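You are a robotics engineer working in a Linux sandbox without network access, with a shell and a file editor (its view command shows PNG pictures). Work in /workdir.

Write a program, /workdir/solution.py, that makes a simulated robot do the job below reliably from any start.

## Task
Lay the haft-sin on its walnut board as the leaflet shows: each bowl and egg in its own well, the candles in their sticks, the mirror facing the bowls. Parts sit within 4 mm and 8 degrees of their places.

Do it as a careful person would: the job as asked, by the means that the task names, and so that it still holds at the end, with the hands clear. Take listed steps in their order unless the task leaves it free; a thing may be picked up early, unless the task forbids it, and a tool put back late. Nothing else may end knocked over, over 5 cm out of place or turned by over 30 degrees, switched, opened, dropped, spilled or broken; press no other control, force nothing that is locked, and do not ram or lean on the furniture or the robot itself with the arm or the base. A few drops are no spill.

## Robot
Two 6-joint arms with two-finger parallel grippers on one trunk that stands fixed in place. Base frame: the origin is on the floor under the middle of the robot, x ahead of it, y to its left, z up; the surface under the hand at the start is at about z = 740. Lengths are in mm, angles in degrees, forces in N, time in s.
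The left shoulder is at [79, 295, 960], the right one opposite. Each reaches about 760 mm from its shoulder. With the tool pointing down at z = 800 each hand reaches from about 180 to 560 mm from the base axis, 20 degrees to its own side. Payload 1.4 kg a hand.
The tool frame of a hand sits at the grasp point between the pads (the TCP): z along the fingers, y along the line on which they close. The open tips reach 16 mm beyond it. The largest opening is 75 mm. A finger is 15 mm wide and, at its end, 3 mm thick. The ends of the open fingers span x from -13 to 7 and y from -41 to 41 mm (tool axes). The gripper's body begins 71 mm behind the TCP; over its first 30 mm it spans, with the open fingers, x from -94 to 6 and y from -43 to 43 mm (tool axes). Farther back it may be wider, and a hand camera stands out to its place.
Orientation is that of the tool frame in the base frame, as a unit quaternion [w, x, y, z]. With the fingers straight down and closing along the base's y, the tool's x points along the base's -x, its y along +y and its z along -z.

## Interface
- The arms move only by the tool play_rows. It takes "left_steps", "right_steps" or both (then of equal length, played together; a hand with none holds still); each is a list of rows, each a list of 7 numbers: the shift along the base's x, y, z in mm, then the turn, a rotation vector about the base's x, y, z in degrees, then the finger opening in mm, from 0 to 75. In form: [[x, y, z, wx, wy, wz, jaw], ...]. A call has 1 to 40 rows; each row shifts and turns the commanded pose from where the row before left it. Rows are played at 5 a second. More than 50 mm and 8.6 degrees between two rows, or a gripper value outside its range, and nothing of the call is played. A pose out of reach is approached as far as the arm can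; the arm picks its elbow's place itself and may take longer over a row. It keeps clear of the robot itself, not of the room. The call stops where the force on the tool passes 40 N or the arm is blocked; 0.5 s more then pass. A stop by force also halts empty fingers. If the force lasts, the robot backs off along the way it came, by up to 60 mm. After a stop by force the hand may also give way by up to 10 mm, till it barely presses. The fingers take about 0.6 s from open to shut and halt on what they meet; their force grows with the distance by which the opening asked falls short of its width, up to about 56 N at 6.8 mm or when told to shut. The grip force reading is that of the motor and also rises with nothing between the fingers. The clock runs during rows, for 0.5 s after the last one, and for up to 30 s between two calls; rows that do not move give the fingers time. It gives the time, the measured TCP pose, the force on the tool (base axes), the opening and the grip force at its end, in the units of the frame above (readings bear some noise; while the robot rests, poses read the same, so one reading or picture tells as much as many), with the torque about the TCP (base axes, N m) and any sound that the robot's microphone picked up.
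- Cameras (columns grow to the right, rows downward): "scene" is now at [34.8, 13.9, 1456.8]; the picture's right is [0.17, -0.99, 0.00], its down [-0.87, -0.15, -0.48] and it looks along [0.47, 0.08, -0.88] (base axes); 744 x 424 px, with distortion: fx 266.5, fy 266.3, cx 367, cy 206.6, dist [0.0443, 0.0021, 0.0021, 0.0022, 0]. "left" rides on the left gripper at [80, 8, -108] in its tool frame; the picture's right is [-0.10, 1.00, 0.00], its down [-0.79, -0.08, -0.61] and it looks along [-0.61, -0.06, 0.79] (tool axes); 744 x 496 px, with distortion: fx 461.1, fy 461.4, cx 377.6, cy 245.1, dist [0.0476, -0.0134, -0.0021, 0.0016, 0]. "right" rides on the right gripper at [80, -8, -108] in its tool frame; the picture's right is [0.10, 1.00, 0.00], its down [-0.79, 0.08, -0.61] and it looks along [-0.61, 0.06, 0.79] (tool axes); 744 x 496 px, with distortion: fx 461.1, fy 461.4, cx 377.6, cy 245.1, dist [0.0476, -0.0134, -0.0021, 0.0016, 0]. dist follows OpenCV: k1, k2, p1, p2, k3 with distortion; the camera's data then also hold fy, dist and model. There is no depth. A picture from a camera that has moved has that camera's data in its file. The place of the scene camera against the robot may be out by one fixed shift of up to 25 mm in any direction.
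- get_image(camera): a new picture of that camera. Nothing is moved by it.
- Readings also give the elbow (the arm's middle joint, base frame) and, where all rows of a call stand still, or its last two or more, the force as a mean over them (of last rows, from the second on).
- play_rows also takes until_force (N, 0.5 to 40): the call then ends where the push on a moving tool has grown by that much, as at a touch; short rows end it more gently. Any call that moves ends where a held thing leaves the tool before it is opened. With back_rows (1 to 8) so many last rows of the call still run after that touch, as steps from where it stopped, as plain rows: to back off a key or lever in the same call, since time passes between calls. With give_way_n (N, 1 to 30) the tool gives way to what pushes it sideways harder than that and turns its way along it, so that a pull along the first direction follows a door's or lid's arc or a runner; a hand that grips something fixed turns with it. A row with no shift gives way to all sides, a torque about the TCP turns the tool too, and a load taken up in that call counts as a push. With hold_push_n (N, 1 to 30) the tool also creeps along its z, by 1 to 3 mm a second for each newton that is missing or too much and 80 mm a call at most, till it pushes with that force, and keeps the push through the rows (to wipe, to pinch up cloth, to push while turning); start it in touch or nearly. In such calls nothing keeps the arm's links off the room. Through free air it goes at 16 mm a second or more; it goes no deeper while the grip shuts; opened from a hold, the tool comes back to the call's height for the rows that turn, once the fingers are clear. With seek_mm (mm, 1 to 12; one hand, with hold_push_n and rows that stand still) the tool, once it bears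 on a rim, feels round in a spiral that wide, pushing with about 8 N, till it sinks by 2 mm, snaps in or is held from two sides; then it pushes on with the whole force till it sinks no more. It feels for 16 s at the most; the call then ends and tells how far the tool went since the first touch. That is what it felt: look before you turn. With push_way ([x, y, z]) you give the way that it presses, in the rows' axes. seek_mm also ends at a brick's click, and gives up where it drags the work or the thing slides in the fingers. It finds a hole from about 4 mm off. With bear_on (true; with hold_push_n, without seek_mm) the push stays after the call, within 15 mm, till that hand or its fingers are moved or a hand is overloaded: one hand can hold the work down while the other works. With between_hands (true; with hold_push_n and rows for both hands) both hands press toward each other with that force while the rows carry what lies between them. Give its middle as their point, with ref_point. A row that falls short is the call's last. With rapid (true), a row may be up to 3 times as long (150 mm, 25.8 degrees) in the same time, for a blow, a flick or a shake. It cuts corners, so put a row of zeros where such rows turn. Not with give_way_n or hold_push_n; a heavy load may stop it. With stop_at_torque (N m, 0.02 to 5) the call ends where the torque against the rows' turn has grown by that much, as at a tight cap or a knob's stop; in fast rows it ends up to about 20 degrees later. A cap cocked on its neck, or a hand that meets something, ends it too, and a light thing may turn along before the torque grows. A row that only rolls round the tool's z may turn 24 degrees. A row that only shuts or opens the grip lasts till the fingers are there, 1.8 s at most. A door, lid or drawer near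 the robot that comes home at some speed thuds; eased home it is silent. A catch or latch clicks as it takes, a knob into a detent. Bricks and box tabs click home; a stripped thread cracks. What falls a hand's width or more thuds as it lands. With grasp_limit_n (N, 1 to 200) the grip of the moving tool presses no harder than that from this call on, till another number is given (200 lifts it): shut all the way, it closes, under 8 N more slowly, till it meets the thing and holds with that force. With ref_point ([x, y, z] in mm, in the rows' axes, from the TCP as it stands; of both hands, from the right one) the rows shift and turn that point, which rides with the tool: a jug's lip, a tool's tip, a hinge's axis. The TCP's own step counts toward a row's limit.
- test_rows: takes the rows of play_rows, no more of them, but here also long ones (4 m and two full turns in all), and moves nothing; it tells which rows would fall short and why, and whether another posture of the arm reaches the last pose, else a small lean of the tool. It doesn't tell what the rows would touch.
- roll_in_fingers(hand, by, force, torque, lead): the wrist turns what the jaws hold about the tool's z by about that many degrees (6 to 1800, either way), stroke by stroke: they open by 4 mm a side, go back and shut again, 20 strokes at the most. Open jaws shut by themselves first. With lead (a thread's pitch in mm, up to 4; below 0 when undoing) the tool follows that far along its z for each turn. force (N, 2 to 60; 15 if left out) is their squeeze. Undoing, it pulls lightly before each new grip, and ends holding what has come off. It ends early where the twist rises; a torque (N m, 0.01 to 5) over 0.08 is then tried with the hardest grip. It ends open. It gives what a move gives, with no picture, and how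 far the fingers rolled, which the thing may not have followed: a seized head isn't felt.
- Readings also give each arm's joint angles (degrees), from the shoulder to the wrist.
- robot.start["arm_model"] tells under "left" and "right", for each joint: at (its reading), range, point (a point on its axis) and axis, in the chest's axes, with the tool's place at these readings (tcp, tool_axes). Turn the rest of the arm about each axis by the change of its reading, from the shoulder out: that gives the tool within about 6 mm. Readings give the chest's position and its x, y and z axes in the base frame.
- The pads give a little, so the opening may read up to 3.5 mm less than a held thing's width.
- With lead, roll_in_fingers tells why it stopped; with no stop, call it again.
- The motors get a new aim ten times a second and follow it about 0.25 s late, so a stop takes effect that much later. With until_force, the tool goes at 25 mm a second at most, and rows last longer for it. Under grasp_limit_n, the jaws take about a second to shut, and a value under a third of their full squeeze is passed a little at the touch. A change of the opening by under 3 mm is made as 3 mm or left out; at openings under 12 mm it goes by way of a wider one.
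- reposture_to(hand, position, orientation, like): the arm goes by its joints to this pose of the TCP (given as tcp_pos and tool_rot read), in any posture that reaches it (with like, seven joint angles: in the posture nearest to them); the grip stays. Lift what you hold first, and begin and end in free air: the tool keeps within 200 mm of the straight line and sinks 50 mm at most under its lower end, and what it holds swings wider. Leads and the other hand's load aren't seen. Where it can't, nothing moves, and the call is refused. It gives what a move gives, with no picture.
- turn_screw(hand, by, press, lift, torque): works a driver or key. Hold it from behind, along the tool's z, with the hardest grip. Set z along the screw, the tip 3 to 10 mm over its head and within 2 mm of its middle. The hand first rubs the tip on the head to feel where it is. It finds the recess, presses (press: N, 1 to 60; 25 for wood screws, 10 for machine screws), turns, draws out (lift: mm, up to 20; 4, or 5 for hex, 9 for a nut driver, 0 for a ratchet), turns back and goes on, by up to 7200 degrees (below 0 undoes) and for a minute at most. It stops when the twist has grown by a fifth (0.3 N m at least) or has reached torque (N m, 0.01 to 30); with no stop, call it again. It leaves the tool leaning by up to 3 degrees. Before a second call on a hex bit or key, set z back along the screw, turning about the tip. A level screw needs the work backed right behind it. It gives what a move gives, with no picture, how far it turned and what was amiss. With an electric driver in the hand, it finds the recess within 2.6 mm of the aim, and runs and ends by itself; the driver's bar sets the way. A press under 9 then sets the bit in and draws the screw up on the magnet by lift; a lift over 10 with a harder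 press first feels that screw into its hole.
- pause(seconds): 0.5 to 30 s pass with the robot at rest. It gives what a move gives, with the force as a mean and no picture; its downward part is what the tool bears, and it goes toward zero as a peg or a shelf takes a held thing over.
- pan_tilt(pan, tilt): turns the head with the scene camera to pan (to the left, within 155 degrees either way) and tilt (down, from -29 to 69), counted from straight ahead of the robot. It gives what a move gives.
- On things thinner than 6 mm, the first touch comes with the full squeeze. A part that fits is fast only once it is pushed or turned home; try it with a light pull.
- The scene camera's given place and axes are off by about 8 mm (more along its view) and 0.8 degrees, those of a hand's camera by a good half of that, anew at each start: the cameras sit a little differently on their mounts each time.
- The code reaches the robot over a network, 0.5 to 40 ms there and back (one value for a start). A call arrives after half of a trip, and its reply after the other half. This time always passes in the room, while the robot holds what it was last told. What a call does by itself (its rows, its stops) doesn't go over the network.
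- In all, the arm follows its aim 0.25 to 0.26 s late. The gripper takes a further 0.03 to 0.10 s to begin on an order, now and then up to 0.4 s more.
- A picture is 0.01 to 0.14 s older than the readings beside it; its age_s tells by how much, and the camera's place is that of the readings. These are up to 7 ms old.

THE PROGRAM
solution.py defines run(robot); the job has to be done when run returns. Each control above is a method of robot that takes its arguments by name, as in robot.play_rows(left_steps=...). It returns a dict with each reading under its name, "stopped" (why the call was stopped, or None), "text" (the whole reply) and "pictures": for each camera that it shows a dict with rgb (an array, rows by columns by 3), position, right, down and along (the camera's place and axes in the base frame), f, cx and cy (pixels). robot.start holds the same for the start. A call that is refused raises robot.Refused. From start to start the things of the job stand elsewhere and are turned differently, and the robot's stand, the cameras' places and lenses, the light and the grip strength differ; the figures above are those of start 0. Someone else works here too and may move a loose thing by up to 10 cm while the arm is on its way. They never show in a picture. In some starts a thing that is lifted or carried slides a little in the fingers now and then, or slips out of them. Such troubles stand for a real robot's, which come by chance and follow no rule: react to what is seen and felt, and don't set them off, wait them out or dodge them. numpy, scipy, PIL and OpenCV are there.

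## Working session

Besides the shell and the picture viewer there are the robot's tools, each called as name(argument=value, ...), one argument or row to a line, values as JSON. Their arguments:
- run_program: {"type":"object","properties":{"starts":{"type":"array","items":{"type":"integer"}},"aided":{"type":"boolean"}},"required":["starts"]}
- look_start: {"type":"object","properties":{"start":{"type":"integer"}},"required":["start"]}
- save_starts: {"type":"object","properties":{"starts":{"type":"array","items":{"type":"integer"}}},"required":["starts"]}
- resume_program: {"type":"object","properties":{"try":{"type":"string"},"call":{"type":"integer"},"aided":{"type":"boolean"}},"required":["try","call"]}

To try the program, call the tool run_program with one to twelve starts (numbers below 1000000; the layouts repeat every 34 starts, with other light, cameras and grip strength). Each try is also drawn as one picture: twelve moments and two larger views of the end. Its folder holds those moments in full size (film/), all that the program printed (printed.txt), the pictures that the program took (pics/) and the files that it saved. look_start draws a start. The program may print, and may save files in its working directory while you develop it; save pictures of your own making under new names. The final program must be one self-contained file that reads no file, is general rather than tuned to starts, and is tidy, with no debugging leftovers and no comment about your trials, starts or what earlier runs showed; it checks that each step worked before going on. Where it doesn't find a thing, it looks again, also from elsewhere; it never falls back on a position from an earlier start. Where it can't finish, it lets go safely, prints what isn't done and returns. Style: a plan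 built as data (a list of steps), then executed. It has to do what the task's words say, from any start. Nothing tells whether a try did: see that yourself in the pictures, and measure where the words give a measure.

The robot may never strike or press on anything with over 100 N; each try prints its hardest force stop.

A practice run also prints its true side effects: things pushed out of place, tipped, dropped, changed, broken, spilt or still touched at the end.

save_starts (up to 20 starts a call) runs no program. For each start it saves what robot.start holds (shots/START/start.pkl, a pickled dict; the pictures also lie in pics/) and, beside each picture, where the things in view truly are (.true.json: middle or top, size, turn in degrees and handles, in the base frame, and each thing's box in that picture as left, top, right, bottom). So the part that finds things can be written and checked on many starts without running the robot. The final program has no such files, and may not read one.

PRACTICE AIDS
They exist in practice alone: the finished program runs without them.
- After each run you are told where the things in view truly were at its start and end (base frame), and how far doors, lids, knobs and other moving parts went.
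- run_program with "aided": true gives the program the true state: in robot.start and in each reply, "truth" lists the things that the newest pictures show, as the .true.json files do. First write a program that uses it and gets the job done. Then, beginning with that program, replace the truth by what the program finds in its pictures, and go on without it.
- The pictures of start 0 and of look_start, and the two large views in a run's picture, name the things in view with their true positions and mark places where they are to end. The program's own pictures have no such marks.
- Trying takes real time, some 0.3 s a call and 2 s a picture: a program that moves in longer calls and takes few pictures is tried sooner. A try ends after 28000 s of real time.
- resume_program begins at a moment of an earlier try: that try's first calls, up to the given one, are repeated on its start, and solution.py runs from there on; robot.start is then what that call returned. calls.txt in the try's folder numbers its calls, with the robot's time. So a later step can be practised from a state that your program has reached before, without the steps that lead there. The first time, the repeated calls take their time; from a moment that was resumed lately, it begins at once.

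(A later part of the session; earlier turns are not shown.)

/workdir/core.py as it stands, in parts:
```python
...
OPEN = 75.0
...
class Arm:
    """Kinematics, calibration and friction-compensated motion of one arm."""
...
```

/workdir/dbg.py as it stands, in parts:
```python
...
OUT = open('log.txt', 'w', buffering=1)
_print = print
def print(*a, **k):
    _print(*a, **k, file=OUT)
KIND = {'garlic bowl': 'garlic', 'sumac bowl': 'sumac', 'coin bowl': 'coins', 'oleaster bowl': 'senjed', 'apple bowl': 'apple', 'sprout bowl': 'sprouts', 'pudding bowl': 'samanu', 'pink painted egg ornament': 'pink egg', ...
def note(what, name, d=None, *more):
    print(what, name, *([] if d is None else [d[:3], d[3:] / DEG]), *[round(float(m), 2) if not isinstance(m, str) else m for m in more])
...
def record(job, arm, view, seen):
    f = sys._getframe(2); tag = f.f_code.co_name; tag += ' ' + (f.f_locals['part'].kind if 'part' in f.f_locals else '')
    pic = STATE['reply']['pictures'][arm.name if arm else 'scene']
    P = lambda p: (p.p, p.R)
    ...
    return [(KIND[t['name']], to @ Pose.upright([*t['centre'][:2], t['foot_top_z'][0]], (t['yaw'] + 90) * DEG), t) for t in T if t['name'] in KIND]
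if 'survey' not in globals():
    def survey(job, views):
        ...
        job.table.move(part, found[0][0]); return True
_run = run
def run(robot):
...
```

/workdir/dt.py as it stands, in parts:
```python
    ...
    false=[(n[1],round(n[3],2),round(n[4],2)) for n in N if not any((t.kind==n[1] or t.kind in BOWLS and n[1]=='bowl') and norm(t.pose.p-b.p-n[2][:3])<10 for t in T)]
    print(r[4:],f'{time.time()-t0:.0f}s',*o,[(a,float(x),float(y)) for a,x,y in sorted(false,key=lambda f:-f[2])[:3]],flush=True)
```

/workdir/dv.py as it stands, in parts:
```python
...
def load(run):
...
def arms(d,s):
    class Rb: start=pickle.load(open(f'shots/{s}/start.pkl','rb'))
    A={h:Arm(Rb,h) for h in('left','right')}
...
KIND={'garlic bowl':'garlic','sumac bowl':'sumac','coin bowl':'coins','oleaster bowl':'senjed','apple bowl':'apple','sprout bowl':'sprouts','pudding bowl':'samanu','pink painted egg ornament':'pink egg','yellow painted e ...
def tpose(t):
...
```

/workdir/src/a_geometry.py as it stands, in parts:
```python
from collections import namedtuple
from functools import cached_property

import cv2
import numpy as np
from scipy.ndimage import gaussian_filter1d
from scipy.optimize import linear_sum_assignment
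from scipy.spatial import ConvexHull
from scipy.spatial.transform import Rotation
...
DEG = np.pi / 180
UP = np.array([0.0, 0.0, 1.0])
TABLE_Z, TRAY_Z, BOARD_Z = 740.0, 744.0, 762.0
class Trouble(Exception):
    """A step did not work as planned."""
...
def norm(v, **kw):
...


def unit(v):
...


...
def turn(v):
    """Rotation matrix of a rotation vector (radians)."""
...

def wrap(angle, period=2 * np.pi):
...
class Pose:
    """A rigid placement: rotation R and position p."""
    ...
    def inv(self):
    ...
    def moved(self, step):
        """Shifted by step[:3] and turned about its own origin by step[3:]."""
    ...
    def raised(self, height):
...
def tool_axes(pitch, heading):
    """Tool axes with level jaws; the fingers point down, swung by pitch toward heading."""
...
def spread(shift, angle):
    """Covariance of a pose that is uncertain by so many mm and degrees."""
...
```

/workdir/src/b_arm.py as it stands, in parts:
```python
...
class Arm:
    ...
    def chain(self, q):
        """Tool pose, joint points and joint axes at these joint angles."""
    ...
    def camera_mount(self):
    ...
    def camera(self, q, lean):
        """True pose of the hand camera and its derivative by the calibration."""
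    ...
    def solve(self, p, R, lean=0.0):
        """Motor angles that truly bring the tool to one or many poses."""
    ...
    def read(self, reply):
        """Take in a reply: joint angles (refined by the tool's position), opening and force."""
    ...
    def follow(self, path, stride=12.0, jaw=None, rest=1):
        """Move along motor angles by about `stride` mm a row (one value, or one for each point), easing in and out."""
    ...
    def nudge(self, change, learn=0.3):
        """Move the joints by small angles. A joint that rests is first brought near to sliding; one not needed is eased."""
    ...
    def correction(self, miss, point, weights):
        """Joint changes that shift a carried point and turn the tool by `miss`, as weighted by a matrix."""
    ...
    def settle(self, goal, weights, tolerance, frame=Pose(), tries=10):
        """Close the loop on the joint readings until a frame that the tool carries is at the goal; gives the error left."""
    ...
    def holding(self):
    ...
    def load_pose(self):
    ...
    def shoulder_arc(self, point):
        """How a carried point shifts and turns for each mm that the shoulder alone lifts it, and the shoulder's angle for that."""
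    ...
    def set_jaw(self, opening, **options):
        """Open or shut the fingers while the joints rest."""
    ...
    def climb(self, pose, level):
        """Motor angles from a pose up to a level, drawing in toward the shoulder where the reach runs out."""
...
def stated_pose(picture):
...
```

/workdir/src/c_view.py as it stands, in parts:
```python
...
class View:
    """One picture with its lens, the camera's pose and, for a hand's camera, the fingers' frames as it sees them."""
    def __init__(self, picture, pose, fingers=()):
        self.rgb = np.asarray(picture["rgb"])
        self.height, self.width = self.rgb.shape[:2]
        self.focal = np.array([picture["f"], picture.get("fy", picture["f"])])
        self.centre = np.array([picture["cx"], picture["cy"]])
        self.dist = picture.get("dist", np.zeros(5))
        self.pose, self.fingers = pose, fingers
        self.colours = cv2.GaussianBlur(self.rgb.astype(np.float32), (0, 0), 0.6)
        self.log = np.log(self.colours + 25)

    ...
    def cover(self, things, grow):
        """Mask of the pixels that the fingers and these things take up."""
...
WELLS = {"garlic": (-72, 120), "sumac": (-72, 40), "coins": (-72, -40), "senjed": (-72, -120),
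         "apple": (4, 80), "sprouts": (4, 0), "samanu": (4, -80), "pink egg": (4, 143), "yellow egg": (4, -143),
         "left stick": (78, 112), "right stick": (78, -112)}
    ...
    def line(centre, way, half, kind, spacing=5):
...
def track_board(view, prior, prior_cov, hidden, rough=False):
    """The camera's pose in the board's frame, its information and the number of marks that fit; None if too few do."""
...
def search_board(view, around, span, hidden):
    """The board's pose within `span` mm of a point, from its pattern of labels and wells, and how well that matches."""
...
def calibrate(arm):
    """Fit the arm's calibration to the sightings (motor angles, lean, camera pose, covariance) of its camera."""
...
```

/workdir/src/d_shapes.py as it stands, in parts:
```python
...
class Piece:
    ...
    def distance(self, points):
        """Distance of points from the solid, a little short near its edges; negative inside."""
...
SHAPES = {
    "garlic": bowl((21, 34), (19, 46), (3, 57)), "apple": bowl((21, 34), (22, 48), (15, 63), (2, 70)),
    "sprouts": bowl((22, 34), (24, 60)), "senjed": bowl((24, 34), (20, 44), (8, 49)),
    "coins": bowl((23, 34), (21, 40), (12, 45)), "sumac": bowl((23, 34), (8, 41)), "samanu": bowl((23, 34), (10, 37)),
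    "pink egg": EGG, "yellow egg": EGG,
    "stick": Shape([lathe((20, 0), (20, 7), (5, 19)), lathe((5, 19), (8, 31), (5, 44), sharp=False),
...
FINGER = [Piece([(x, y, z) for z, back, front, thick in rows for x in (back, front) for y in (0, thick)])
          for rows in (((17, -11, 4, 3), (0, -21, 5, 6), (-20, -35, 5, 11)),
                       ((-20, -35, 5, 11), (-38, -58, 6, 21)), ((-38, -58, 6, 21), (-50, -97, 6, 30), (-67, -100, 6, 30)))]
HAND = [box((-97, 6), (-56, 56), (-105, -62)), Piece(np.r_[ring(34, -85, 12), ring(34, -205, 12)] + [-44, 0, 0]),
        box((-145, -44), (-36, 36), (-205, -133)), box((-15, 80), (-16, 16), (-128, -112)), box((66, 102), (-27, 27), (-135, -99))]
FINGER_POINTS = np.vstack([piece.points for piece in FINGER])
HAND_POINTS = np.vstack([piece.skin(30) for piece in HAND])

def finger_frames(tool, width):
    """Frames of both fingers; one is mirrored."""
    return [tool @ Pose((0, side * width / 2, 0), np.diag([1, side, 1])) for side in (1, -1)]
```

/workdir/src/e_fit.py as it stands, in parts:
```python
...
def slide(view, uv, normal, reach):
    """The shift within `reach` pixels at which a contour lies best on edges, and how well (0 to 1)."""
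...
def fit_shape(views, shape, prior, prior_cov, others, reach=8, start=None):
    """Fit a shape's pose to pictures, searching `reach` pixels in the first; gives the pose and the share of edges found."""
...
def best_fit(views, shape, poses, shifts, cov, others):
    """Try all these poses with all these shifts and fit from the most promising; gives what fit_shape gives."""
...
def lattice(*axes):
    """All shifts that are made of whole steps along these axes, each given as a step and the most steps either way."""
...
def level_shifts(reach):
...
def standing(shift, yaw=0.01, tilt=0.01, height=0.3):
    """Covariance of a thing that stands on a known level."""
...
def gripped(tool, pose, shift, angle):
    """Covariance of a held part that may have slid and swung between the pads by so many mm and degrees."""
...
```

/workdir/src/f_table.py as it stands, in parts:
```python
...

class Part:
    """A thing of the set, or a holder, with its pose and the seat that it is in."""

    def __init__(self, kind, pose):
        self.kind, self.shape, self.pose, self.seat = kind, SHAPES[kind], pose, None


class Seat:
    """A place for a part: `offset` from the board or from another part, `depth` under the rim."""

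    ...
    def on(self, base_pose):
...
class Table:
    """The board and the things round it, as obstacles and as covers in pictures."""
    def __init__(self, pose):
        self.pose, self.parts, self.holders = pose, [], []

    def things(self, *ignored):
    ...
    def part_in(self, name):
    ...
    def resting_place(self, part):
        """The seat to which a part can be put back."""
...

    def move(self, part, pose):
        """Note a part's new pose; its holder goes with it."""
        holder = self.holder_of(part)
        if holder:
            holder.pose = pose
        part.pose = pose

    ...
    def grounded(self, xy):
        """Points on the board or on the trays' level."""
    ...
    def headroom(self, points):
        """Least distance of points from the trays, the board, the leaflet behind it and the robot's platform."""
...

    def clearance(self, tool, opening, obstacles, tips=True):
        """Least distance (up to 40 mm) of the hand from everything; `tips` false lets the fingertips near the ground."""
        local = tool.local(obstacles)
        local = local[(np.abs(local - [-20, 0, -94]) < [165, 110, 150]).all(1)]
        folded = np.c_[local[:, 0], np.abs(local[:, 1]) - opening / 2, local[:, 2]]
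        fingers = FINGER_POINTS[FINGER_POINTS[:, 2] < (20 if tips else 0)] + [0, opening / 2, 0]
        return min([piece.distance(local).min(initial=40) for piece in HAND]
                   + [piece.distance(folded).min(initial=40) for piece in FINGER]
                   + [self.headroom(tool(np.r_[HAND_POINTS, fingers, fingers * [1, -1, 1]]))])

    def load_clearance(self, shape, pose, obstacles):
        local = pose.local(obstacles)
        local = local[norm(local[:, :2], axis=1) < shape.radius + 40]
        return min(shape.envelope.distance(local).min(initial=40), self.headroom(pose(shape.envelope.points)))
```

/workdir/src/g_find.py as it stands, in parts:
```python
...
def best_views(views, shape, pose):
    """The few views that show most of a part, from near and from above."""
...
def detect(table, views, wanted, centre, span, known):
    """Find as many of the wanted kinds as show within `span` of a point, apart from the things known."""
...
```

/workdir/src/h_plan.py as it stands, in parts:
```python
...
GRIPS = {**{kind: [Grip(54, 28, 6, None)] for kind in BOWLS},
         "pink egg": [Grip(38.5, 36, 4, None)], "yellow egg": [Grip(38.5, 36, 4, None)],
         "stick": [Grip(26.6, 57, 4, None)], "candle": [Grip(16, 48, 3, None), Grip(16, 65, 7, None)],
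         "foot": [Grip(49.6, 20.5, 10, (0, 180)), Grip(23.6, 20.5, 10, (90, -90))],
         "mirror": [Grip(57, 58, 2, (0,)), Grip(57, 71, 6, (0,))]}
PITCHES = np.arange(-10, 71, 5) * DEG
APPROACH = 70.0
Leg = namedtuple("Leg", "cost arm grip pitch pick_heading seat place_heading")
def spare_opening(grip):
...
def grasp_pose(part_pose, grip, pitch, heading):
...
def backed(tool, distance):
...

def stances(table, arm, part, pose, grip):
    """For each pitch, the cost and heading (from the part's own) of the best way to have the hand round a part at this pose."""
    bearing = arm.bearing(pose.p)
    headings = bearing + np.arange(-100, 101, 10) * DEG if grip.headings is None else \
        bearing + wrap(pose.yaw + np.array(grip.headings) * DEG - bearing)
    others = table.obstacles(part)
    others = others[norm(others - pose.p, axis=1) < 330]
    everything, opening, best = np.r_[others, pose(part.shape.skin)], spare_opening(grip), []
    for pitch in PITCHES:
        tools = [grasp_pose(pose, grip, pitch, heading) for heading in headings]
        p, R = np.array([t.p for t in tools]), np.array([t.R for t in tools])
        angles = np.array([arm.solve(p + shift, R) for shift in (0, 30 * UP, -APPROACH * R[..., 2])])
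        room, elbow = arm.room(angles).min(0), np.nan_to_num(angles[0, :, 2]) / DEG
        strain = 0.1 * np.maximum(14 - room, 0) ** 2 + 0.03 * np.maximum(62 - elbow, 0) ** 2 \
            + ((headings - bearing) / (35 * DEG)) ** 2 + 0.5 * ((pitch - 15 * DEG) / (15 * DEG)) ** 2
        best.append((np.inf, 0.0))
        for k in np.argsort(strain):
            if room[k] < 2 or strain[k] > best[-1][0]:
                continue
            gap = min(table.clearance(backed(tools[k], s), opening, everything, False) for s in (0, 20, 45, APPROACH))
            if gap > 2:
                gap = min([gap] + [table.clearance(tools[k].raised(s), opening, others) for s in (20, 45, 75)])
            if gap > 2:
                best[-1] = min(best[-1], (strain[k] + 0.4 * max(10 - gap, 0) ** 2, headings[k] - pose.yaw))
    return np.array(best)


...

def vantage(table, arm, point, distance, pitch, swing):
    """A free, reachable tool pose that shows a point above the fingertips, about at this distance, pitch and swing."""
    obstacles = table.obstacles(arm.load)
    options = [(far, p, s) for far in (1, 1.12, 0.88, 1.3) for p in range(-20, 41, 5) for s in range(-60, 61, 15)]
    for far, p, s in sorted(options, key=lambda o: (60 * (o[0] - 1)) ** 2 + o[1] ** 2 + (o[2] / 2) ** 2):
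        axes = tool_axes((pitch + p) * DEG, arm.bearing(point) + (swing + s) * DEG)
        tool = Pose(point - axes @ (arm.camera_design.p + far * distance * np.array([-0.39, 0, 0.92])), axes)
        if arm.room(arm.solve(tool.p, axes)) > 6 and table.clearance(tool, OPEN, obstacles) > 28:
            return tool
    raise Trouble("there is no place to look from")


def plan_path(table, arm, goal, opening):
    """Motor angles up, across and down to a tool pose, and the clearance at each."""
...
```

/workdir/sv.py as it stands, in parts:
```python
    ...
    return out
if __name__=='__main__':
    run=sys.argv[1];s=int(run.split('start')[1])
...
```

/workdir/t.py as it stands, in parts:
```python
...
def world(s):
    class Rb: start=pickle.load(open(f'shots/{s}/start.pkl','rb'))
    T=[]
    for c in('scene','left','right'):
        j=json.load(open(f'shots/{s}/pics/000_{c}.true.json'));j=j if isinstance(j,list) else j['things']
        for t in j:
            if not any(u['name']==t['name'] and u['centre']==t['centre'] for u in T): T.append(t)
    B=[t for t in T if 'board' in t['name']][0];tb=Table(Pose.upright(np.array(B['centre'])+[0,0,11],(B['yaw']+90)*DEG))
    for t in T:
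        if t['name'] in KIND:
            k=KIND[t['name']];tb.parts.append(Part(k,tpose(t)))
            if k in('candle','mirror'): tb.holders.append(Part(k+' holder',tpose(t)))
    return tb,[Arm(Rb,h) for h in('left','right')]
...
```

```bash
cd /workdir && export OMP_NUM_THREADS=1 && python3 - <<'E'
p='src/h_plan.py';s=open(p).read()
a=s.index('def stances(');b=s.index('def vantage(')
s=s[:a]+'''def comings(tool):
    """Poses that the hand passes as it comes to a grasp."""
    return [backed(tool, distance) for distance in (0, 20, 45, APPROACH)]


def goings(tool):
    """Poses that the hand passes as it lifts a part."""
    return [tool.raised(height) for height in (20, 45, 75)]


def stances(table, arm, part, pose, grip, exact):
    """For each pitch, the cost and heading (from the part's own) of the best way to have the hand round a part at this pose.

    Where the work must be `exact`, a stretched arm, which is hard to steer, costs more."""
    bearing = arm.bearing(pose.p)
    headings = bearing + np.arange(-100, 101, 10) * DEG if grip.headings is None else \\
        bearing + wrap(pose.yaw + np.array(grip.headings) * DEG - bearing)
    others = table.obstacles(part)
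    others = others[norm(others - pose.p, axis=1) < 330]
    everything, opening, best = np.r_[others, pose(part.shape.skin)], spare_opening(grip), []
    for pitch in PITCHES:
        tools = [grasp_pose(pose, grip, pitch, heading) for heading in headings]
        p, R = np.array([t.p for t in tools]), np.array([t.R for t in tools])
        angles = np.array([arm.solve(p + shift, R) for shift in (0, 30 * UP, -APPROACH * R[..., 2])])
        room, elbow = arm.room(angles).min(0), np.nan_to_num(angles[0, :, 2]) / DEG
        strain = 0.1 * np.maximum(14 - room, 0) ** 2 + (0.07 if exact else 0.02) * np.maximum(62 - elbow, 0) ** 2 \\
            + ((headings - bearing) / (35 * DEG)) ** 2 + 0.5 * ((pitch - 15 * DEG) / (15 * DEG)) ** 2
        best.append((np.inf, 0.0))
        for k in np.argsort(strain):
            if room[k] < 2 or strain[k] > best[-1][0]:
                continue
            gap = min(table.clearance(tool, opening, everything, False) for tool in comings(tools[k]))
            if gap > 2:
                gap = min([gap] + [table.clearance(tool, opening, others) for tool in goings(tools[k])])
            if gap > 2:
                best[-1] = min(best[-1], (strain[k] + max(10 - gap, 0) ** 2, headings[k] - pose.yaw))
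    return np.array(best)


def plan_leg(table, arms, part, source, seat, known):
    """The best arm and grip to take a part from a pose to a seat; `known` keeps what has been worked out."""
    def options(arm, pose, grip, exact):
        key = (arm.name, grip, exact, *np.round(np.r_[pose.p, pose.yaw], 2))
        if key not in known:
            known[key] = stances(table, arm, part, pose, grip, exact)
        return known[key]

    legs = [Leg(np.inf, *[None] * 6)]
    for arm in arms:
        if min(arm.side * source.p[1], arm.side * seat.pose.p[1]) > -320:
            for rank, grip in enumerate(GRIPS[part.kind]):
                picks, places = options(arm, source, grip, False), options(arm, seat.pose, grip, seat.depth > 0)
                costs = picks[:, 0] + places[:, 0] + 2 * rank
                k = costs.argmin()
                legs.append(Leg(costs[k], arm, grip, PITCHES[k], picks[k, 1], seat, places[k, 1]))
    return min(legs, key=lambda leg: leg.cost)


def plan_route(table, arms, part, seat):
    """The cost and first leg of the best route to a seat, directly or by way of a stopover on the board."""
    known, detour = {}, 60 if part.kind == "candle" else 12
    leg = plan_leg(table, arms, part, part.pose, seat, known)
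    best = (leg.cost, leg)
    for stopover in table.stopovers(part, table.board_spots()) if leg.cost > detour + 2 else ():
        first = plan_leg(table, arms, part, part.pose, stopover, known)
        if first.cost + detour < best[0]:
            cost = first.cost + detour + plan_leg(table, arms, part, stopover.pose, seat, known).cost
            best = min(best, (cost, first), key=lambda route: route[0])
    return best


def plan_clearing(table, arms, part, seat, cost):
    """If loose neighbours make a part's route dear: one of them and the leg that stands it out of the way."""
    neighbours = [p for p in table.parts if p is not part and p.is_loose() and p.kind not in HELD_IN_HOLDERS]
    ideal_cost, ideal = plan_route(table.without(neighbours), arms, part, seat)
    if not cost > ideal_cost + 10:
        return None
    tools = [grasp_pose(pose, ideal.grip, ideal.pitch, pose.yaw + heading)
             for pose, heading in ((part.pose, ideal.pick_heading), (ideal.seat.pose, ideal.place_heading))]
    tools = [passed for tool in tools for passed in comings(tool) + goings(tool)]

    def gap(shape, pose):
        return min(hand_distance(tool, spare_opening(ideal.grip), pose(shape.skin)) for tool in tools)

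    for other in sorted(neighbours, key=lambda p: gap(p.shape, p.pose)):
        for stopover in table.stopovers(other, table.vacated + table.board_spots()) if gap(other.shape, other.pose) < 9 else ():
            if gap(other.shape, stopover.pose) > 15:
                leg = plan_leg(table, arms, other, other.pose, stopover, {})
                if leg.cost < 20:
                    return other, leg
    return None


def plan_move(table, arms, kind, seat):
    """The part to move next, and how, so that one of this kind comes into a seat."""
    routes = [(*plan_route(table, arms, part, seat), part) for part in table.parts if part.kind == kind and part.is_loose()]
    if not routes:
        raise Trouble(f"no {kind} has been found")
    cost, leg, part = min(routes, key=lambda route: route[0])
    clearing = plan_clearing(table, arms, part, seat, cost) if cost > 16 else None
    if not clearing and cost == np.inf:
        raise Trouble(f"the {kind} can't be reached")
    return clearing or (part, leg)


'''+s[b:]
open(p,'w').write(s)

p='src/f_table.py';s=open(p).read()
s=s.replace('''class Part:''','''HELD_IN_HOLDERS = ("candle", "mirror")


class Part:''')
s=s.replace('''        self.kind, self.shape, self.pose, self.seat = kind, SHAPES[kind], pose, None
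''','''        self.kind, self.shape, self.pose, self.seat = kind, SHAPES[kind], pose, None

    def is_loose(self):
        return self.seat is None or self.seat.name == "stopover"
''')
s=s.replace('''        self.pose, self.parts, self.holders = pose, [], []
''','''        self.pose, self.parts, self.holders, self.vacated = pose, [], [], []

    def add(self, part):
        self.parts.append(part)
        if part.kind in HELD_IN_HOLDERS:
            self.holders.append(Part(part.kind + " holder", part.pose))

    def without(self, parts):
        table = copy(self)
        table.parts = [part for part in self.parts if part not in parts]
        return table
''')
s=s.replace('''    def move(self, part, pose):''','''    def board_spots(self):
        return [self.pose @ Pose((x, y, 0)) for x in (-38, -72) for y in (0, 80, -80)]

    def stopovers(self, part, spots):
        """Seats at those of these spots where a part can stand free for a while."""
        obstacles = self.obstacles(part)
        return [Seat("stopover", self, self.pose.inv() @ spot, 0) for spot in spots
                if part.kind != "mirror" and self.load_clearance(part.shape, spot.raised(20), obstacles) > 10]

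    def move(self, part, pose):''')
a=s.index('    def clearance(');b=s.index('    def load_clearance(')
s=s[:a]+'''    def clearance(self, tool, opening, obstacles, tips=True):
        """Least distance (up to 40 mm) of the hand from everything; `tips` false lets the fingertips near the ground."""
        fingers = FINGER_POINTS[FINGER_POINTS[:, 2] < (20 if tips else 0)] + [0, opening / 2, 0]
        return min(hand_distance(tool, opening, obstacles), self.headroom(tool(np.r_[HAND_POINTS, fingers, fingers * [1, -1, 1]])))

'''+s[b:]
open(p,'w').write(s)
p='src/d_shapes.py';s=open(p).read()
s=s.replace('''def finger_frames(''','''def hand_distance(tool, opening, points):
    """Least distance (up to 40 mm) of the hand from these points."""
    local = tool.local(points)
    local = local[(np.abs(local - [-20, 0, -94]) < [165, 110, 150]).all(1)]
    folded = np.c_[local[:, 0], np.abs(local[:, 1]) - opening / 2, local[:, 2]]
    return min([piece.distance(local).min(initial=40) for piece in HAND] + [piece.distance(folded).min(initial=40) for piece in FINGER])


def finger_frames(''')
open(p,'w').write(s)
p='src/a_geometry.py';s=open(p).read()
s=s.replace("from collections import namedtuple\n","from collections import Counter, namedtuple\nfrom copy import copy\n").replace("from scipy.optimize import linear_sum_assignment\n","")
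open(p,'w').write(s)
E
cat > src/i_job.py <<'E'
# ---------------------------------------------------------------- looking about

# Views for calibration and search: a point in the board's frame (y toward the arm's side), distance, pitch, swing.
BOARD_VIEWS = [((-40, 0), 430, 0, 0), ((30, -60), 310, 25, -20), ((-60, 90), 280, 0, 25),
               ((-20, 20), 280, 38, 10), ((50, 60), 310, 15, -45), ((-20, 0), 215, 20, 0)]
TRAY_VIEWS = [((-60, 320), 380, 0, 0), ((70, 280), 350, 15, 15), ((70, 380), 350, 15, -20), ((-30, 360), 360, 20, 10)]
WIDER_VIEWS = [((0, 100), 420, 10, 0), ((-100, 260), 400, 0, 30), ((110, 240), 400, 20, 0),
               ((0, 330), 330, 5, -30), ((0, 450), 420, 15, 0)]
REVIEW_VIEWS = [((-30, 60), 300, 10, 0), ((30, 60), 300, 30, -15)]
SEARCH_VIEWS = [(330, 5, 0), (300, 20, 25), (300, 20, -30), (420, 0, 0), (270, 30, 0)]


class Lookout:
    """Moves the hands about and keeps the picture of the table up to date."""

    def __init__(self, robot):
        self.robot = robot
        self.arms = [Arm(robot, "left"), Arm(robot, "right")]
        self.table, self.busy = None, None

    def park(self, arm):
        goal = Pose([230, 500 * arm.side, 990], tool_axes(10 * DEG, 45 * DEG * arm.side))
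        if self.table:
            self.travel(arm, goal, OPEN)
        else:
            arm.follow(np.linspace(arm.q, arm.solve(goal.p, goal.R), 10)[1:], 45, OPEN)
        self.busy = None

    def travel(self, arm, goal, jaw=None):
        """Go to a tool pose round the obstacles, once the other arm is out of the way."""
        if self.busy not in (arm, None):
            self.park(self.busy)
        self.busy = arm
        path, gaps = plan_path(self.table, arm, goal, max(arm.width, jaw or 0))
        arm.follow(path, np.clip(1.2 * gaps, 10, 45), jaw)

    def look(self, arm, touching=False, afresh=False):
        """A picture from a hand. Where it shows the board, the hand's place is corrected by it.

        With `afresh`, a board that isn't where it should be is sought."""
        arm.drift = Pose()
        picture = self.robot.get_image(camera=arm.name)["pictures"][arm.name]
        if arm.load:
            arm.load.pose = arm.load_pose()
        (camera, slope), board = arm.camera(arm.q, arm.lean), self.table.pose
        view = View(picture, camera, finger_frames(arm.camera_mount.inv(), arm.width))
        axes = np.kron(np.eye(2), board.R)
        cov = axes.T @ (slope @ arm.cal_cov @ slope.T + spread(1.5 if touching else 0.45, 0.12)) @ axes
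        hidden, seen = view.cover(self.table.things(), 5), None
        view.predicted = view.pose  # dbg
        if arm.sightings:
            seen = track_board(view, board.inv() @ camera, 2 * cov, hidden, len(arm.sightings) < 6)
        if not seen and (afresh or len(arm.sightings) < 2):
            guess = search_board(view, board.p, 120, hidden)[0]
            seen = track_board(view, guess.inv() @ camera, 2 * spread(25, 5), hidden, True)
            if seen and afresh:
                self.table.shift(camera @ seen[0].inv())
                print("BOARD SHIFT", self.table.pose.p - board.p)  # dbg
                seen = None
        if seen:
            view.pose, view.on_board = board @ seen[0], True
            if not touching:
                own_cov = axes @ np.linalg.inv(seen[1] + np.linalg.inv(spread(30, 5))) @ axes.T
                arm.sightings.append((arm.q, arm.lean, view.pose, own_cov))
                calibrate(arm)
            arm.drift = view.pose @ arm.camera(arm.q, arm.lean)[0].inv()
        record(self, arm, view, seen)  # dbg
        return view

    def look_at(self, arm, point, distance, pitch, swing, afresh=False):
        self.travel(arm, vantage(self.table, arm, point, distance, pitch, swing * arm.side), None if arm.load else OPEN)
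        return self.look(arm, afresh=afresh)

    def tour(self, stops):
        """Pictures from these views with each hand in turn."""
        return [self.look_at(arm, self.table.pose([x, y * arm.side, 0]), *stance)
                for arm in sorted(self.arms, key=lambda arm: arm is not self.busy) for (x, y), *stance in stops]

    def nearer_arm(self, point):
        return self.busy if self.busy and abs(point[1]) < 120 else self.arms[int(point[1] < 0)]

    def find_board(self):
        """Find the board with the head's camera, turning the head if need be."""
        for arm in self.arms:
            self.park(arm)
        for head in (None, (0, 60), (25, 50), (-25, 50)):
            if head:
                self.robot.pan_tilt(pan=head[0], tilt=head[1])
            picture = self.robot.get_image(camera="scene")["pictures"]["scene"]
            view = View(picture, stated_pose(picture))
            record(self, None, view, None)  # dbg
            pose, match = search_board(view, [450, 0], 300, view.cover([], 0))
            print("board", pose.p, pose.yaw / DEG, match)  # dbg
            if match > 0.3:
                self.table = Table(pose)
                return
        raise Trouble("the board can't be found")

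    def take_stock(self, kinds):
        """Calibrate both arms on the board and find the parts, from further sides if some are missing."""
        for stops in (BOARD_VIEWS + TRAY_VIEWS, WIDER_VIEWS, TRAY_VIEWS):
            missing = list((Counter(kinds) - Counter(part.kind for part in self.table.parts)).elements())
            if missing:
                views = self.tour(stops)
                if min(len(arm.sightings) for arm in self.arms) < 3:
                    raise Trouble("the hands' cameras don't make out the board")
                for part in detect(self.table, views, missing, self.table.pose.p, (300, 600), self.table.parts):
                    self.table.add(part)
        compare(self)  # dbg

    def refit(self, view, part):
        """Measure a standing part anew; false if it isn't about where it was."""
        covers, yaw = self.table.covers(part), 0.01 if GRIPS[part.kind][0].headings is None else 6
        pose, share = fit_shape([view], part.shape, part.pose, standing(6, yaw), covers, 30)
        if share < 0.65 and part.kind in HELD_IN_HOLDERS:
            upright = Pose.upright(part.pose.p, part.pose.yaw)
            leaning = [upright @ Pose(R=turn(np.array([0, angle, 0]) * DEG)) for angle in range(-12, 13, 2)]
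            pose, share = max((pose, share), best_fit([view], part.shape, leaning, level_shifts(8), standing(2, yaw, 2), covers),
                              key=lambda fit: fit[1])
        note("refit", part.kind, pose - part.pose, share)  # dbg
        if share > 0.48:
            self.table.move(part, pose)
        return share > 0.48

    def is_in(self, view, part, seat):
        """Whether a picture shows a part in a seat, within what the job allows."""
        square, covers = part.kind in CORNER_FIRST, self.table.covers(part)
        home = seat.pose
        cov = standing(2, 1.5 * square + 0.01, 1.5, 2) if seat.depth else standing(3, 3 * square + 0.01, 0.01, 1)
        pose, share = fit_shape([view], part.shape, home, cov, covers, 14)
        if share < 0.65 and part.kind == "mirror":
            leaning = [home @ Pose(R=turn(np.array([0, angle, 0]) * DEG)) for angle in range(-6, 7, 2)]
            pose, share = best_fit([view], part.shape, leaning, level_shifts(4), cov, covers)
        miss = pose - home
        note("seated?", part.kind, miss, share)  # dbg
        return share > 0.5 and (norm(miss[:3]) < 4 and norm(miss[3:]) < 7 * DEG or not seat.depth)

    def search(self, part, seat):
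        """Look from ever more sides for a part that isn't where it was thought to be. It may have got into this seat."""
        spot, views = self.table.grounded(part.pose.p[:2]), []
        arm, part.seat = self.nearer_arm(spot), None
        for stance in SEARCH_VIEWS:
            views.append(self.look_at(arm, spot, *stance))
            if seat.depth and norm((seat.pose.p - spot)[:2]) < 40 and self.is_in(views[-1], part, seat):
                part.pose, part.seat = seat.pose, seat
                return
            known = [other for other in self.table.parts if other not in (part, seat.base)]
            for found in detect(self.table, views, [part.kind], spot, (160, 160), known) if len(views) > 1 else ():
                print("FOUND", part.kind, found.pose.p - part.pose.p, found.merit)  # dbg
                return self.table.move(part, found.pose)
        self.table.parts.remove(part)
        self.take_stock([other.kind for other in self.table.parts] + [part.kind])


# ---------------------------------------------------------------- picking and placing

GRIP_FORCE = 35
# Square parts enter by one corner, set back from its walls: how far (mm) along their x and y, and how tilted (degrees).
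CORNER_FIRST = {"foot": ((2.5, 2.5), (5, 3)), "mirror": ((0, 2), (0, 4))}
# For each try at a seat: how far (mm) beyond it to aim, along the line of sight.
AIM_SHIFTS = [0, 0, 1.5, -1.5, 3, -3]
STEADY = np.diag([1, 1, 1, 30, 30, 30])
DOWN = -np.eye(6)[2]


def corner_first(part, pose):
    """The pose in which a part's lowest corner is at the level of `pose`, and the way it must then slide."""
    (x, y), (tilt_x, tilt_y) = CORNER_FIRST.get(part.kind, ((0, 0), (0, 0)))
    way = turn(UP * wrap(pose.yaw, np.pi)) @ [x, y, 0]
    tilted = pose.moved(np.r_[-way, turn(UP * wrap(pose.yaw, np.pi)) @ [-tilt_y * DEG, tilt_x * DEG, 0]])
    return tilted.raised(pose.p[2] - tilted(part.shape.points)[:, 2].min()), way


class Job(Lookout):
    def measure_hold(self, arm, view):
        """Find how the part lies in the fingers; it may have slid or swung there."""
        part, tool, covers = arm.load, arm.pose(), self.table.covers(arm.load)
        expected = tool @ arm.hold
        pose, share = fit_shape([view], part.shape, expected, gripped(tool, expected, 2, 3), covers, 10)
        note("hold", part.kind, np.kron(np.eye(2), tool.R.T) @ (pose - expected), share)  # dbg
        if share < 0.68:
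            side = tool.R[:, 1]
            across = unit(np.cross(side, expected([0, 0, part.shape.height / 2]) - view.pose.p))
            swings = [tool @ Pose(R=turn(np.array([0, angle, 0]) * DEG)) @ arm.hold for angle in np.arange(-30, 31, 2.5)]
            shifts = lattice((0.8 * across, 20), (3 * np.cross(side, across), 6), (0.8 * side, 3))
            other, other_share = best_fit([view], part.shape, swings, shifts, gripped(tool, expected, 2, 3), covers)
            note("hold+", part.kind, np.kron(np.eye(2), tool.R.T) @ (other - expected), other_share)  # dbg
            if other_share > share + 0.08:
                pose, share = other, other_share
        part.pose = pose if share > 0.45 else expected
        arm.hold = tool.inv() @ part.pose
        return share > 0.45

    def sight_seat(self, view, seat):
        """Where a picture shows a seat."""
        base = seat.base
        if base is self.table:
            return seat.pose
        cov = standing(1.2, 1.2 if base.kind in CORNER_FIRST else 0.01, 0.2, 0.8 if view.on_board else 1.5)
        pose, share = fit_shape([view], base.shape, base.pose, cov, self.table.covers(base), 8)
        note("seat", base.kind, pose - base.pose, share)  # dbg
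        return seat.on(pose if share > 0.4 else base.pose)

    def pick(self, part, leg):
        """Close the fingers on a part, after a last look at it."""
        arm, grip = leg.arm, leg.grip
        for _ in range(3):
            planned = grasp_pose(part.pose, grip, leg.pitch, part.pose.yaw + leg.pick_heading)
            self.travel(arm, backed(planned, APPROACH), spare_opening(grip))
            if not self.refit(self.look(arm), part):
                raise Trouble(f"the {part.kind} isn't where it was")
            goal = grasp_pose(part.pose, grip, leg.pitch, part.pose.yaw + leg.pick_heading)
            if norm(goal.p - planned.p) < 10:
                break
        arm.follow(np.r_[arm.line(backed(goal, 35)), arm.line(backed(goal, 5), backed(goal, 35))])
        error = arm.settle(goal, np.diag([1, 1, 1, 30, 30, 40 if grip.headings else 8]), 1.3)
        if error > 5:
            raise Trouble(f"the hand doesn't get to the {part.kind}")
        arm.set_jaw(0, grasp_limit_n=GRIP_FORCE)
        note("grasp", part.kind, arm.pose() - goal, error, arm.width)  # dbg
        if abs(arm.width + 1 - grip.width) > 4:
            raise Trouble(f"the grip missed the {part.kind}")
        arm.load, arm.load_width, arm.hold, part.seat = part, arm.width, arm.pose().inv() @ part.pose, None
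        standing_pose = part.pose
        view, tool = self.look(arm, touching=True), arm.pose()
        cov = standing(1.5, 1.5 if grip.headings else 0.01, 0.7, 1.0)
        pose, share = fit_shape([view], part.shape, standing_pose, cov, self.table.covers(part), 8)
        note("gripped", part.kind, np.kron(np.eye(2), tool.R.T) @ (pose - standing_pose), share)  # dbg
        arm.hold = tool.inv() @ (pose if share > 0.4 else standing_pose)
        if standing_pose.p[2] < TRAY_Z + 5 and part.kind not in HELD_IN_HOLDERS:
            self.table.vacated.append(standing_pose)

    def aim(self, arm, seat, spin, shift):
        """Hold the part just over its seat, so that lowering the shoulder alone takes it in. Gives the goal and the entry."""
        part = arm.load
        yaw_weight = 45 if part.kind in CORNER_FIRST else 8
        tolerance = 0.8 if part.kind == "candle" else 1.1 if seat.depth else 3
        for look in range(5):
            view = self.look(arm)
            if not self.measure_hold(arm, view) and seat.name != "stopover":
                raise Trouble(f"the {part.kind} can't be made out in the fingers")
            goal = (self.sight_seat(view, seat) @ spin).moved(shift * unit((seat.pose.p - view.pose.p) * [1, 1, 0]))
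            entry = corner_first(part, goal.raised(seat.depth))[0] if seat.depth else goal
            arc = arm.shoulder_arc(entry.p)[0]
            weights = np.diag([1, 1, 0.3, 30, 30, yaw_weight]) @ (np.eye(6) - np.outer(arc - np.eye(6)[2], np.eye(6)[2]))
            start = entry.moved(5 * arc)
            note("aim", seat.name, part.pose - start, norm(weights @ (start - part.pose)))  # dbg
            if norm(weights @ (start - part.pose)) < tolerance * (1 + 0.2 * look):
                break
            if norm((start - part.pose)[3:5]) > 9 * DEG:
                arm.follow(arm.line(arm.pose().raised(10)), 6)
                self.travel(arm, start.raised(12) @ arm.hold.inv())
            else:
                arm.settle(start, weights, 0.7 * tolerance, arm.hold)
        return goal, entry

    def enter(self, arm, seat, goal, entry):
        """Lower the part to the rim and slide its corner home if it has one."""
        for _ in range(10):
            height = arm.load_pose().p[2] - entry.p[2] + 2.5
            if height < 0 or arm.strain() > 7:
                break
            arm.nudge(np.eye(6)[1] * -min(height + 1, 3) * arm.shoulder_arc(entry.p)[1], learn=0)
            note("  lower", "", arm.load_pose() - entry, arm.strain(), *arm.force)  # dbg
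        way = corner_first(arm.load, goal)[1]
        for _ in range(4 if way.any() and seat.depth else 0):
            now = arm.load_pose()
            miss = entry.moved(2.2 * way) - now
            miss[:3] = *np.clip(miss[:2], -2, 2), -2 if arm.strain() < 4 else 0
            arm.nudge(arm.correction(miss, now.p, STEADY), learn=0)
            note("  slide", "", arm.load_pose() - goal, arm.strain(), *arm.force)  # dbg

    def press(self, arm, seat, goal, firm):
        """Press the part down, keeping it upright, till the arm is strained enough; a tight fit takes more."""
        on_rim, inside, at_bottom = (22, 75 if firm else 45, 32) if arm.load.kind == "candle" else (10, 18 if firm else 12, 6)
        entered = False
        for _ in range(36):
            now = arm.load_pose()
            height = now.p[2] - goal.p[2]
            if not entered and height < seat.depth - 4.5:
                entered, goal = True, goal.moved((now.p - goal.p) * [0.5, 0.5, 0])
            if height < -5 or arm.force[2] > 27 or arm.strain() > (at_bottom if height < 0.5 else inside if entered or firm else on_rim):
                break
            miss = (goal - now) * [0.6, 0.6, 0, 0.6, 0.6, 0.6] + 3 * DOWN
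            arm.nudge(arm.correction(miss, now.p, STEADY), learn=0)
            note("  press", "", arm.load_pose() - goal, arm.strain(), *arm.force)  # dbg

    def standoff(self, arm, seat):
        """How far the held part is from its seat, sideways and upward, by a new picture."""
        view = self.look(arm, touching=True)
        self.measure_hold(arm, view)
        miss = arm.load.pose.p - self.sight_seat(view, seat).p
        note("pressed", seat.name, np.r_[miss, 0, 0, 0], arm.load.pose.tilt / DEG)  # dbg
        return norm(miss[:2]), miss[2]

    def place(self, leg):
        """Carry the held part to its seat and let go once it is seen to be in."""
        arm, seat, part = leg.arm, leg.seat, leg.arm.load
        spin = Pose.upright((0, 0, 0), leg.place_heading - leg.pick_heading)
        arm.follow(arm.climb(arm.pose(), arm.pose().p[2] + 30), 8)
        self.travel(arm, (seat.pose @ spin).raised(seat.depth + 15) @ arm.hold.inv())
        for attempt, shift in enumerate(AIM_SHIFTS):
            goal, entry = self.aim(arm, seat, spin, shift)
            self.enter(arm, seat, goal, entry)
            for firm in (False, True, True):
                self.press(arm, seat, arm.load_pose().moved(-height * UP) if firm else goal, firm)
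                aside, height = self.standoff(arm, seat)
                if aside > 4.5 or not 2.5 < height < seat.depth - 2:
                    break
            wedged = part.kind == "candle" and height < seat.depth - 4
            if not seat.depth or aside < 4.5 and (abs(height) < 4 or wedged):
                return self.release(arm, seat)
            arm.follow(arm.line(arm.pose().raised(max(seat.depth - height, 0) + 10)), 4)
            if attempt == 2:
                self.look_at(arm, self.table.pose([-20, 0, 0]), 380, 10, 0, afresh=True)
                self.travel(arm, (seat.pose @ spin).raised(seat.depth + 15) @ arm.hold.inv())
        raise Trouble(f"the {part.kind} doesn't go into its place")

    def release(self, arm, seat):
        arm.set_jaw(arm.load_width + 16)
        arm.load.pose, arm.load.seat, arm.load = seat.pose, seat, None
        arm.follow(arm.line(backed(arm.pose(), APPROACH)))

    def confirm(self, part, views):
        """Check that a part is in its seat, by these pictures and if need be from elsewhere."""
        arm = self.nearer_arm(part.pose.p)
        closer = (self.look_at(arm, part.pose([0, 0, 20]), 240, 15, swing) for swing in (0, 30))
        if not any(self.is_in(view, part, part.seat) for view in chain(views, closer)):
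            raise Trouble(f"the {part.kind} isn't in its place")

    def let_go(self, arm):
        """Lower what is held till it bears on something, open the fingers and rise."""
        for _ in range(60):
            if not arm.holding() or arm.strain() > 9:
                break
            arm.nudge(arm.correction(4 * DOWN, arm.pose().p, STEADY), learn=0)
        if arm.holding():
            arm.load.pose = arm.load_pose()
        arm.load = None
        if arm.jaw < 10 < arm.width:
            arm.set_jaw(arm.width + 16)
        arm.follow(arm.climb(arm.pose(), arm.pose().p[2] + 50), 8)

    def recover(self, part, leg, home):
        """After a failed leg: put back what is held, or else get the hand clear and find the part again."""
        if leg.arm.holding():
            try:
                return self.place(leg._replace(seat=home, place_heading=leg.pick_heading))
            except Trouble as trouble:
                print(f"Putting back the {part.kind}: {trouble}")
        if leg.arm.load:
            part.pose = leg.arm.load_pose()
        self.let_go(leg.arm)
        self.search(part, leg.seat)

    def carry_out(self, step):
        """Bring a part of the step's kind into the step's place, in as many legs and tries as it takes."""
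        base = self.table if step.base is None else self.table.part_in(step.base)
        if base is None:
            raise Trouble(f"the {step.base} isn't in place")
        seat = Seat(step.name, base, Pose(step.offset), step.depth)
        for _ in range(9):
            part, leg = plan_move(self.table, self.arms, step.kind, seat)
            print("==", seat.name, part.kind, leg.arm.name, round(leg.pitch / DEG), leg.seat.name, round(leg.cost))  # dbg
            home = self.table.resting_place(part)
            try:
                self.pick(part, leg)
                self.place(leg)
                self.confirm(part, [self.look(leg.arm)])
            except Trouble as trouble:
                print(f"{step.name}: {trouble}; trying again")
                self.recover(part, leg, home)
            if self.table.part_in(step.name):
                return
        raise Trouble("too many tries have failed")

    def review(self):
        """Look the board over once more; a part that has left its place is sought and counts as loose again."""
        views = self.tour(REVIEW_VIEWS)
        for part in [part for part in self.table.parts if not part.is_loose()]:
            try:
                self.confirm(part, best_views(views, part.shape, part.pose))
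            except Trouble as trouble:
                print(f"Looking over the board: {trouble}")
                if not any(other.seat and other.seat.base is part for other in self.table.parts):
                    self.search(part, part.seat)

    def stand_down(self):
        if self.busy:
            if self.busy.load:
                self.let_go(self.busy)
            self.park(self.busy)


# ---------------------------------------------------------------- the plan

# A step: the place's name, the kind of part, what it stands in (None: the board), where, and how deep.
Step = namedtuple("Step", "name kind base offset depth")


def in_well(name, kind=None):
    return Step(name, kind or name, None, (*WELLS[name], -8), 8)


PLAN = [in_well("left stick", "stick"), in_well("right stick", "stick"), Step("foot", "foot", None, (82, 0, -8), 8),
        Step("left candle", "candle", "left stick", (0, 0, 53.5), 14.5),
        Step("right candle", "candle", "right stick", (0, 0, 53.5), 14.5),
        Step("mirror", "mirror", "foot", (0, 0, 8.3), 15.2),
        in_well("apple"), in_well("sprouts"), in_well("samanu"), in_well("pink egg"), in_well("yellow egg"),
        in_well("garlic"), in_well("sumac"), in_well("coins"), in_well("senjed")]


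def attempt(what, action, *arguments):
    """Do something; if it fails, say so and give false."""
    try:
        action(*arguments)
        return True
    except Trouble as trouble:
        print(f"{what}: {trouble}")
        return False


def run(robot):
    job = Job(robot)

    def steps_left():
        return [step for step in PLAN if not (job.table and job.table.part_in(step.name))]

    if attempt("Finding the board", job.find_board) and attempt("Finding the parts", job.take_stock, [s.kind for s in PLAN]):
        for _ in range(2):
            for step in steps_left():
                attempt(step.name, job.carry_out, step)
            attempt("Looking over the board", job.review)
            if not steps_left():
                break
    attempt("Standing down", job.stand_down)
    print("Not done: " + ", ".join(step.name for step in steps_left()) if steps_left() else "The haft-sin is laid.")
E
python3 - <<'E'
p='/workdir/src/a_geometry.py';s=open(p).read()
s=s.replace("from functools import cached_property\n","from functools import cached_property\nfrom itertools import chain\n");open(p,'w').write(s)
p='/workdir/src/c_view.py';s=open(p).read()
s=s.replace("self.pose, self.fingers = pose, fingers\n","self.pose, self.fingers, self.on_board = pose, fingers, False\n");open(p,'w').write(s)
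p='/workdir/dbg.py';s=open(p).read()
a=s.index("if 'survey' not in globals()");b=s.index("_run = run")
s=s[:a]+'''def compare(job):
    print('stock', *[f"{p.kind}:{p.merit:.2f}" for p in job.table.parts if hasattr(p, 'merit')])
'''+s[b:]
s=s.replace("def print(*a, **k):\n    _print(*a, **k, file=OUT)","def print(*a, **k):\n    _print(*a, **k, file=OUT)\n    if isinstance(a[0], str) and (': ' in a[0] or a[0].startswith(('The haft', 'BOARD', 'calls'))): _print(*[x[:150] if isinstance(x, str) and 'Traceback' not in x else x for x in a])")
open(p,'w').write(s)
E
grep -h "^board" runs/01[67]*/log.txt
cat > plantest.py <<'E'
from dv import *
import time
def world(s):
    class Rb: start=pickle.load(open(f'shots/{s}/start.pkl','rb'))
    T=[]
    for c in('scene','left','right'):
        j=json.load(open(f'shots/{s}/pics/000_{c}.true.json'));j=j if isinstance(j,list) else j['things']
        for t in j:
            if not any(u['name']==t['name'] and u['centre']==t['centre'] for u in T): T.append(t)
    B=[t for t in T if 'board' in t['name']][0];tb=Table(Pose.upright(np.array(B['centre'])+[0,0,11],(B['yaw']+90)*DEG))
    for t in T:
        if t['name'] in KIND: tb.add(Part(KIND[t['name']],tpose(t)))
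    return tb,[Arm(Rb,h) for h in('left','right')]
def txt(tb,p,l):
    t=f"{p.kind[:3]}:{l.arm.name[0]}{l.pitch/DEG:.0f}"+"'"*GRIPS[p.kind].index(l.grip)+('' if l.seat.depth else f'@{l.seat.offset.p[0]:.0f},{l.seat.offset.p[1]:.0f}')
    for w,pose,h in(('P',p.pose,l.pick_heading),('S',l.seat.pose,l.place_heading)):
        tool=grasp_pose(pose,l.grip,l.pitch,pose.yaw+h);e=l.arm.solve(tool.p,tool.R)[2]/DEG
        tools=comings(tool)+goings(tool);op=spare_opening(l.grip)
        g,u=min([(min(tb.clearance(x,op,np.zeros((0,3)),False) for x in tools),'gnd')]+[(min(hand_distance(x,op,u.pose(u.shape.skin)) for x in tools),u.kind) for u in tb.things(p)])
        if g<7.5: t+=f"[{w}{g:.0f}{u[:4]}]"
        if e<55: t+=f"[{w}e{e:.0f}]"
    return t
if __name__=='__main__':
  for s in range(int(sys.argv[1]),34,2):
    tb,A=world(s);t0=time.time();o=[]
    for st in PLAN:
        base=tb if st.base is None else tb.part_in(st.base);seat=Seat(st.name,base,Pose(st.offset),st.depth);n=0
        while not tb.part_in(st.name) and n<6:
            try: p,l=plan_move(tb,A,st.kind,seat)
            except Trouble as e: o.append(str(e).upper() if 'reach' in str(e) else '');break
            t=txt(tb,p,l);n+=1
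            if p.pose.p[2]<749 and p.kind not in HELD_IN_HOLDERS: tb.vacated.append(p.pose)
            p.pose,p.seat=l.seat.pose,l.seat
            if n>1 or '[' in t or '@' in t or p.kind in('mirror','foot'): o.append(t)
    print(s,*o,f'{time.time()-t0:.0f}s',flush=True)
E
python3 plantest.py 0 > /tmp/a.txt & python3 plantest.py 1 > /tmp/b.txt; wait; sort -n /tmp/a.txt /tmp/b.txt
```

```text
board [441. 108. 762.] 0.0 0.6580676
board [419.9  -2.  762. ] -2.0 0.72704875
board [489.  72. 762.] 0.0 0.6767617
board [432.2  89.3 762. ] -6.0 0.6245525
board [519.  96. 762.] 0.0 0.66499174
board [490.  112.7 762. ] -2.0 0.6145069
board [491.6  97.5 762. ] 2.0 0.6973849
board [483.   -1.2 762. ] -2.0 0.61453384
board [424.5  41.1 762. ] 2.0 0.63825595
board [356.8  -2.8 762. ] -2.0 0.71043754
board [514.2  53.3 762. ] 2.0 0.57084954
board [428.8   5.3 762. ] 2.0 0.63941145
board [402.3  48.4 762. ] -4.0 0.7280761
board [468.  36. 762.] 0.0 0.59676766
board [507. -69. 762.] 0.0 0.67555267
0 pin:r30@-38,80 foo:r40 mir:r45 18s
1 foo:r45 mir:r45 pin:l45[Pe54] 15s
2 foo:r10@-72,-80[Se54] foo:l30 can:l55'[Pe44] pin:r15@0,-246 yel:r15@-17,-389 mir:r65'[Se53]  17s
3 foo:r10@-38,-80 foo:l25 yel:r15@-13,-248 mir:r55'[Se54] 18s
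4 foo:r10@-72,-80 foo:l30 can:l60'[Pe54] pin:r15@2,-236 yel:r15@-8,-392 mir:r60 17s
5 pin:r35@-38,80 foo:r45[P6mirr][Se50] mir:r50'[Se55]  16s
6 foo:r30'[S5stic][Se45] mir:r30 pin:r30[Se50] 14s
7 foo:r30 mir:r35 pin:r5@-72,-80 pin:l35 17s
8 foo:r10 mir:r20 14s
9 foo:r10@-38,-80 foo:l35 mir:r50' pin:r15@-72,-0 pin:l35 16s
10 foo:r25 mir:r25 13s
11 foo:r25 mir:r30 pin:r15@-72,-80 pin:l35 17s
12 foo:r35 mir:r40 pin:r15@-72,0 pin:l35 16s
13 yel:r15@2,-391 foo:r35 mir:r35 sam:l10@-72,80 sam:r45 pin:r15@-72,80 pin:l35 21s
14 foo:r30 mir:r35 pin:r35[Se54] 13s
15 foo:r45 mir:r45 15s
16 foo:r30'[S5stic] mir:r30 14s
17 foo:r30 mir:r30 pin:r15@-72,-80 pin:l35 19s
18 foo:r10@-72,-80 foo:l15 can:l40[Pe55] yel:r15@25,-232 pin:r15@35,-388 mir:r65'[Se51] pin:r15@-72,-80 pin:l15 22s
19 foo:r45[Se52] mir:r50' pin:r15@-72,0 pin:l35 16s
20 foo:r35 mir:r35 pin:r35[Se54] 13s
21 foo:r40 mir:r45 14s
22 foo:r35 mir:r35 pin:r15@-72,-80 pin:l35 17s
23 foo:r40 mir:r45 14s
24 sti:l45[Pe54] foo:r35@-38,-80[P7mirr] foo:l30 can:l60'[Pe45] yel:r15@19,-248 pin:r15@1,-403 mir:r65' pin:r15@-72,-80 pin:l15 20s
25 foo:r30  mir:r35 pin:r15@-72,0 pin:l30 16s
26 foo:r20@-38,-80 foo:l30 can:l55'[Pe50] yel:r15@33,-235 pin:r15@51,-390 mir:r65' pin:r15@-72,-80 pin:l15  17s
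27 foo:r25 mir:r30 pin:r0@-72,-80 pin:l10 19s
28 foo:r20 mir:r20 15s
29 foo:r15 mir:r20 15s
30 foo:r25[Se51] mir:r35 pin:l50[Pe54] 17s
31 foo:r30 mir:r35 pin:r35[S7appl] 13s
32 foo:r20 mir:r25 13s
33 foo:r20 mir:r25 13s
```

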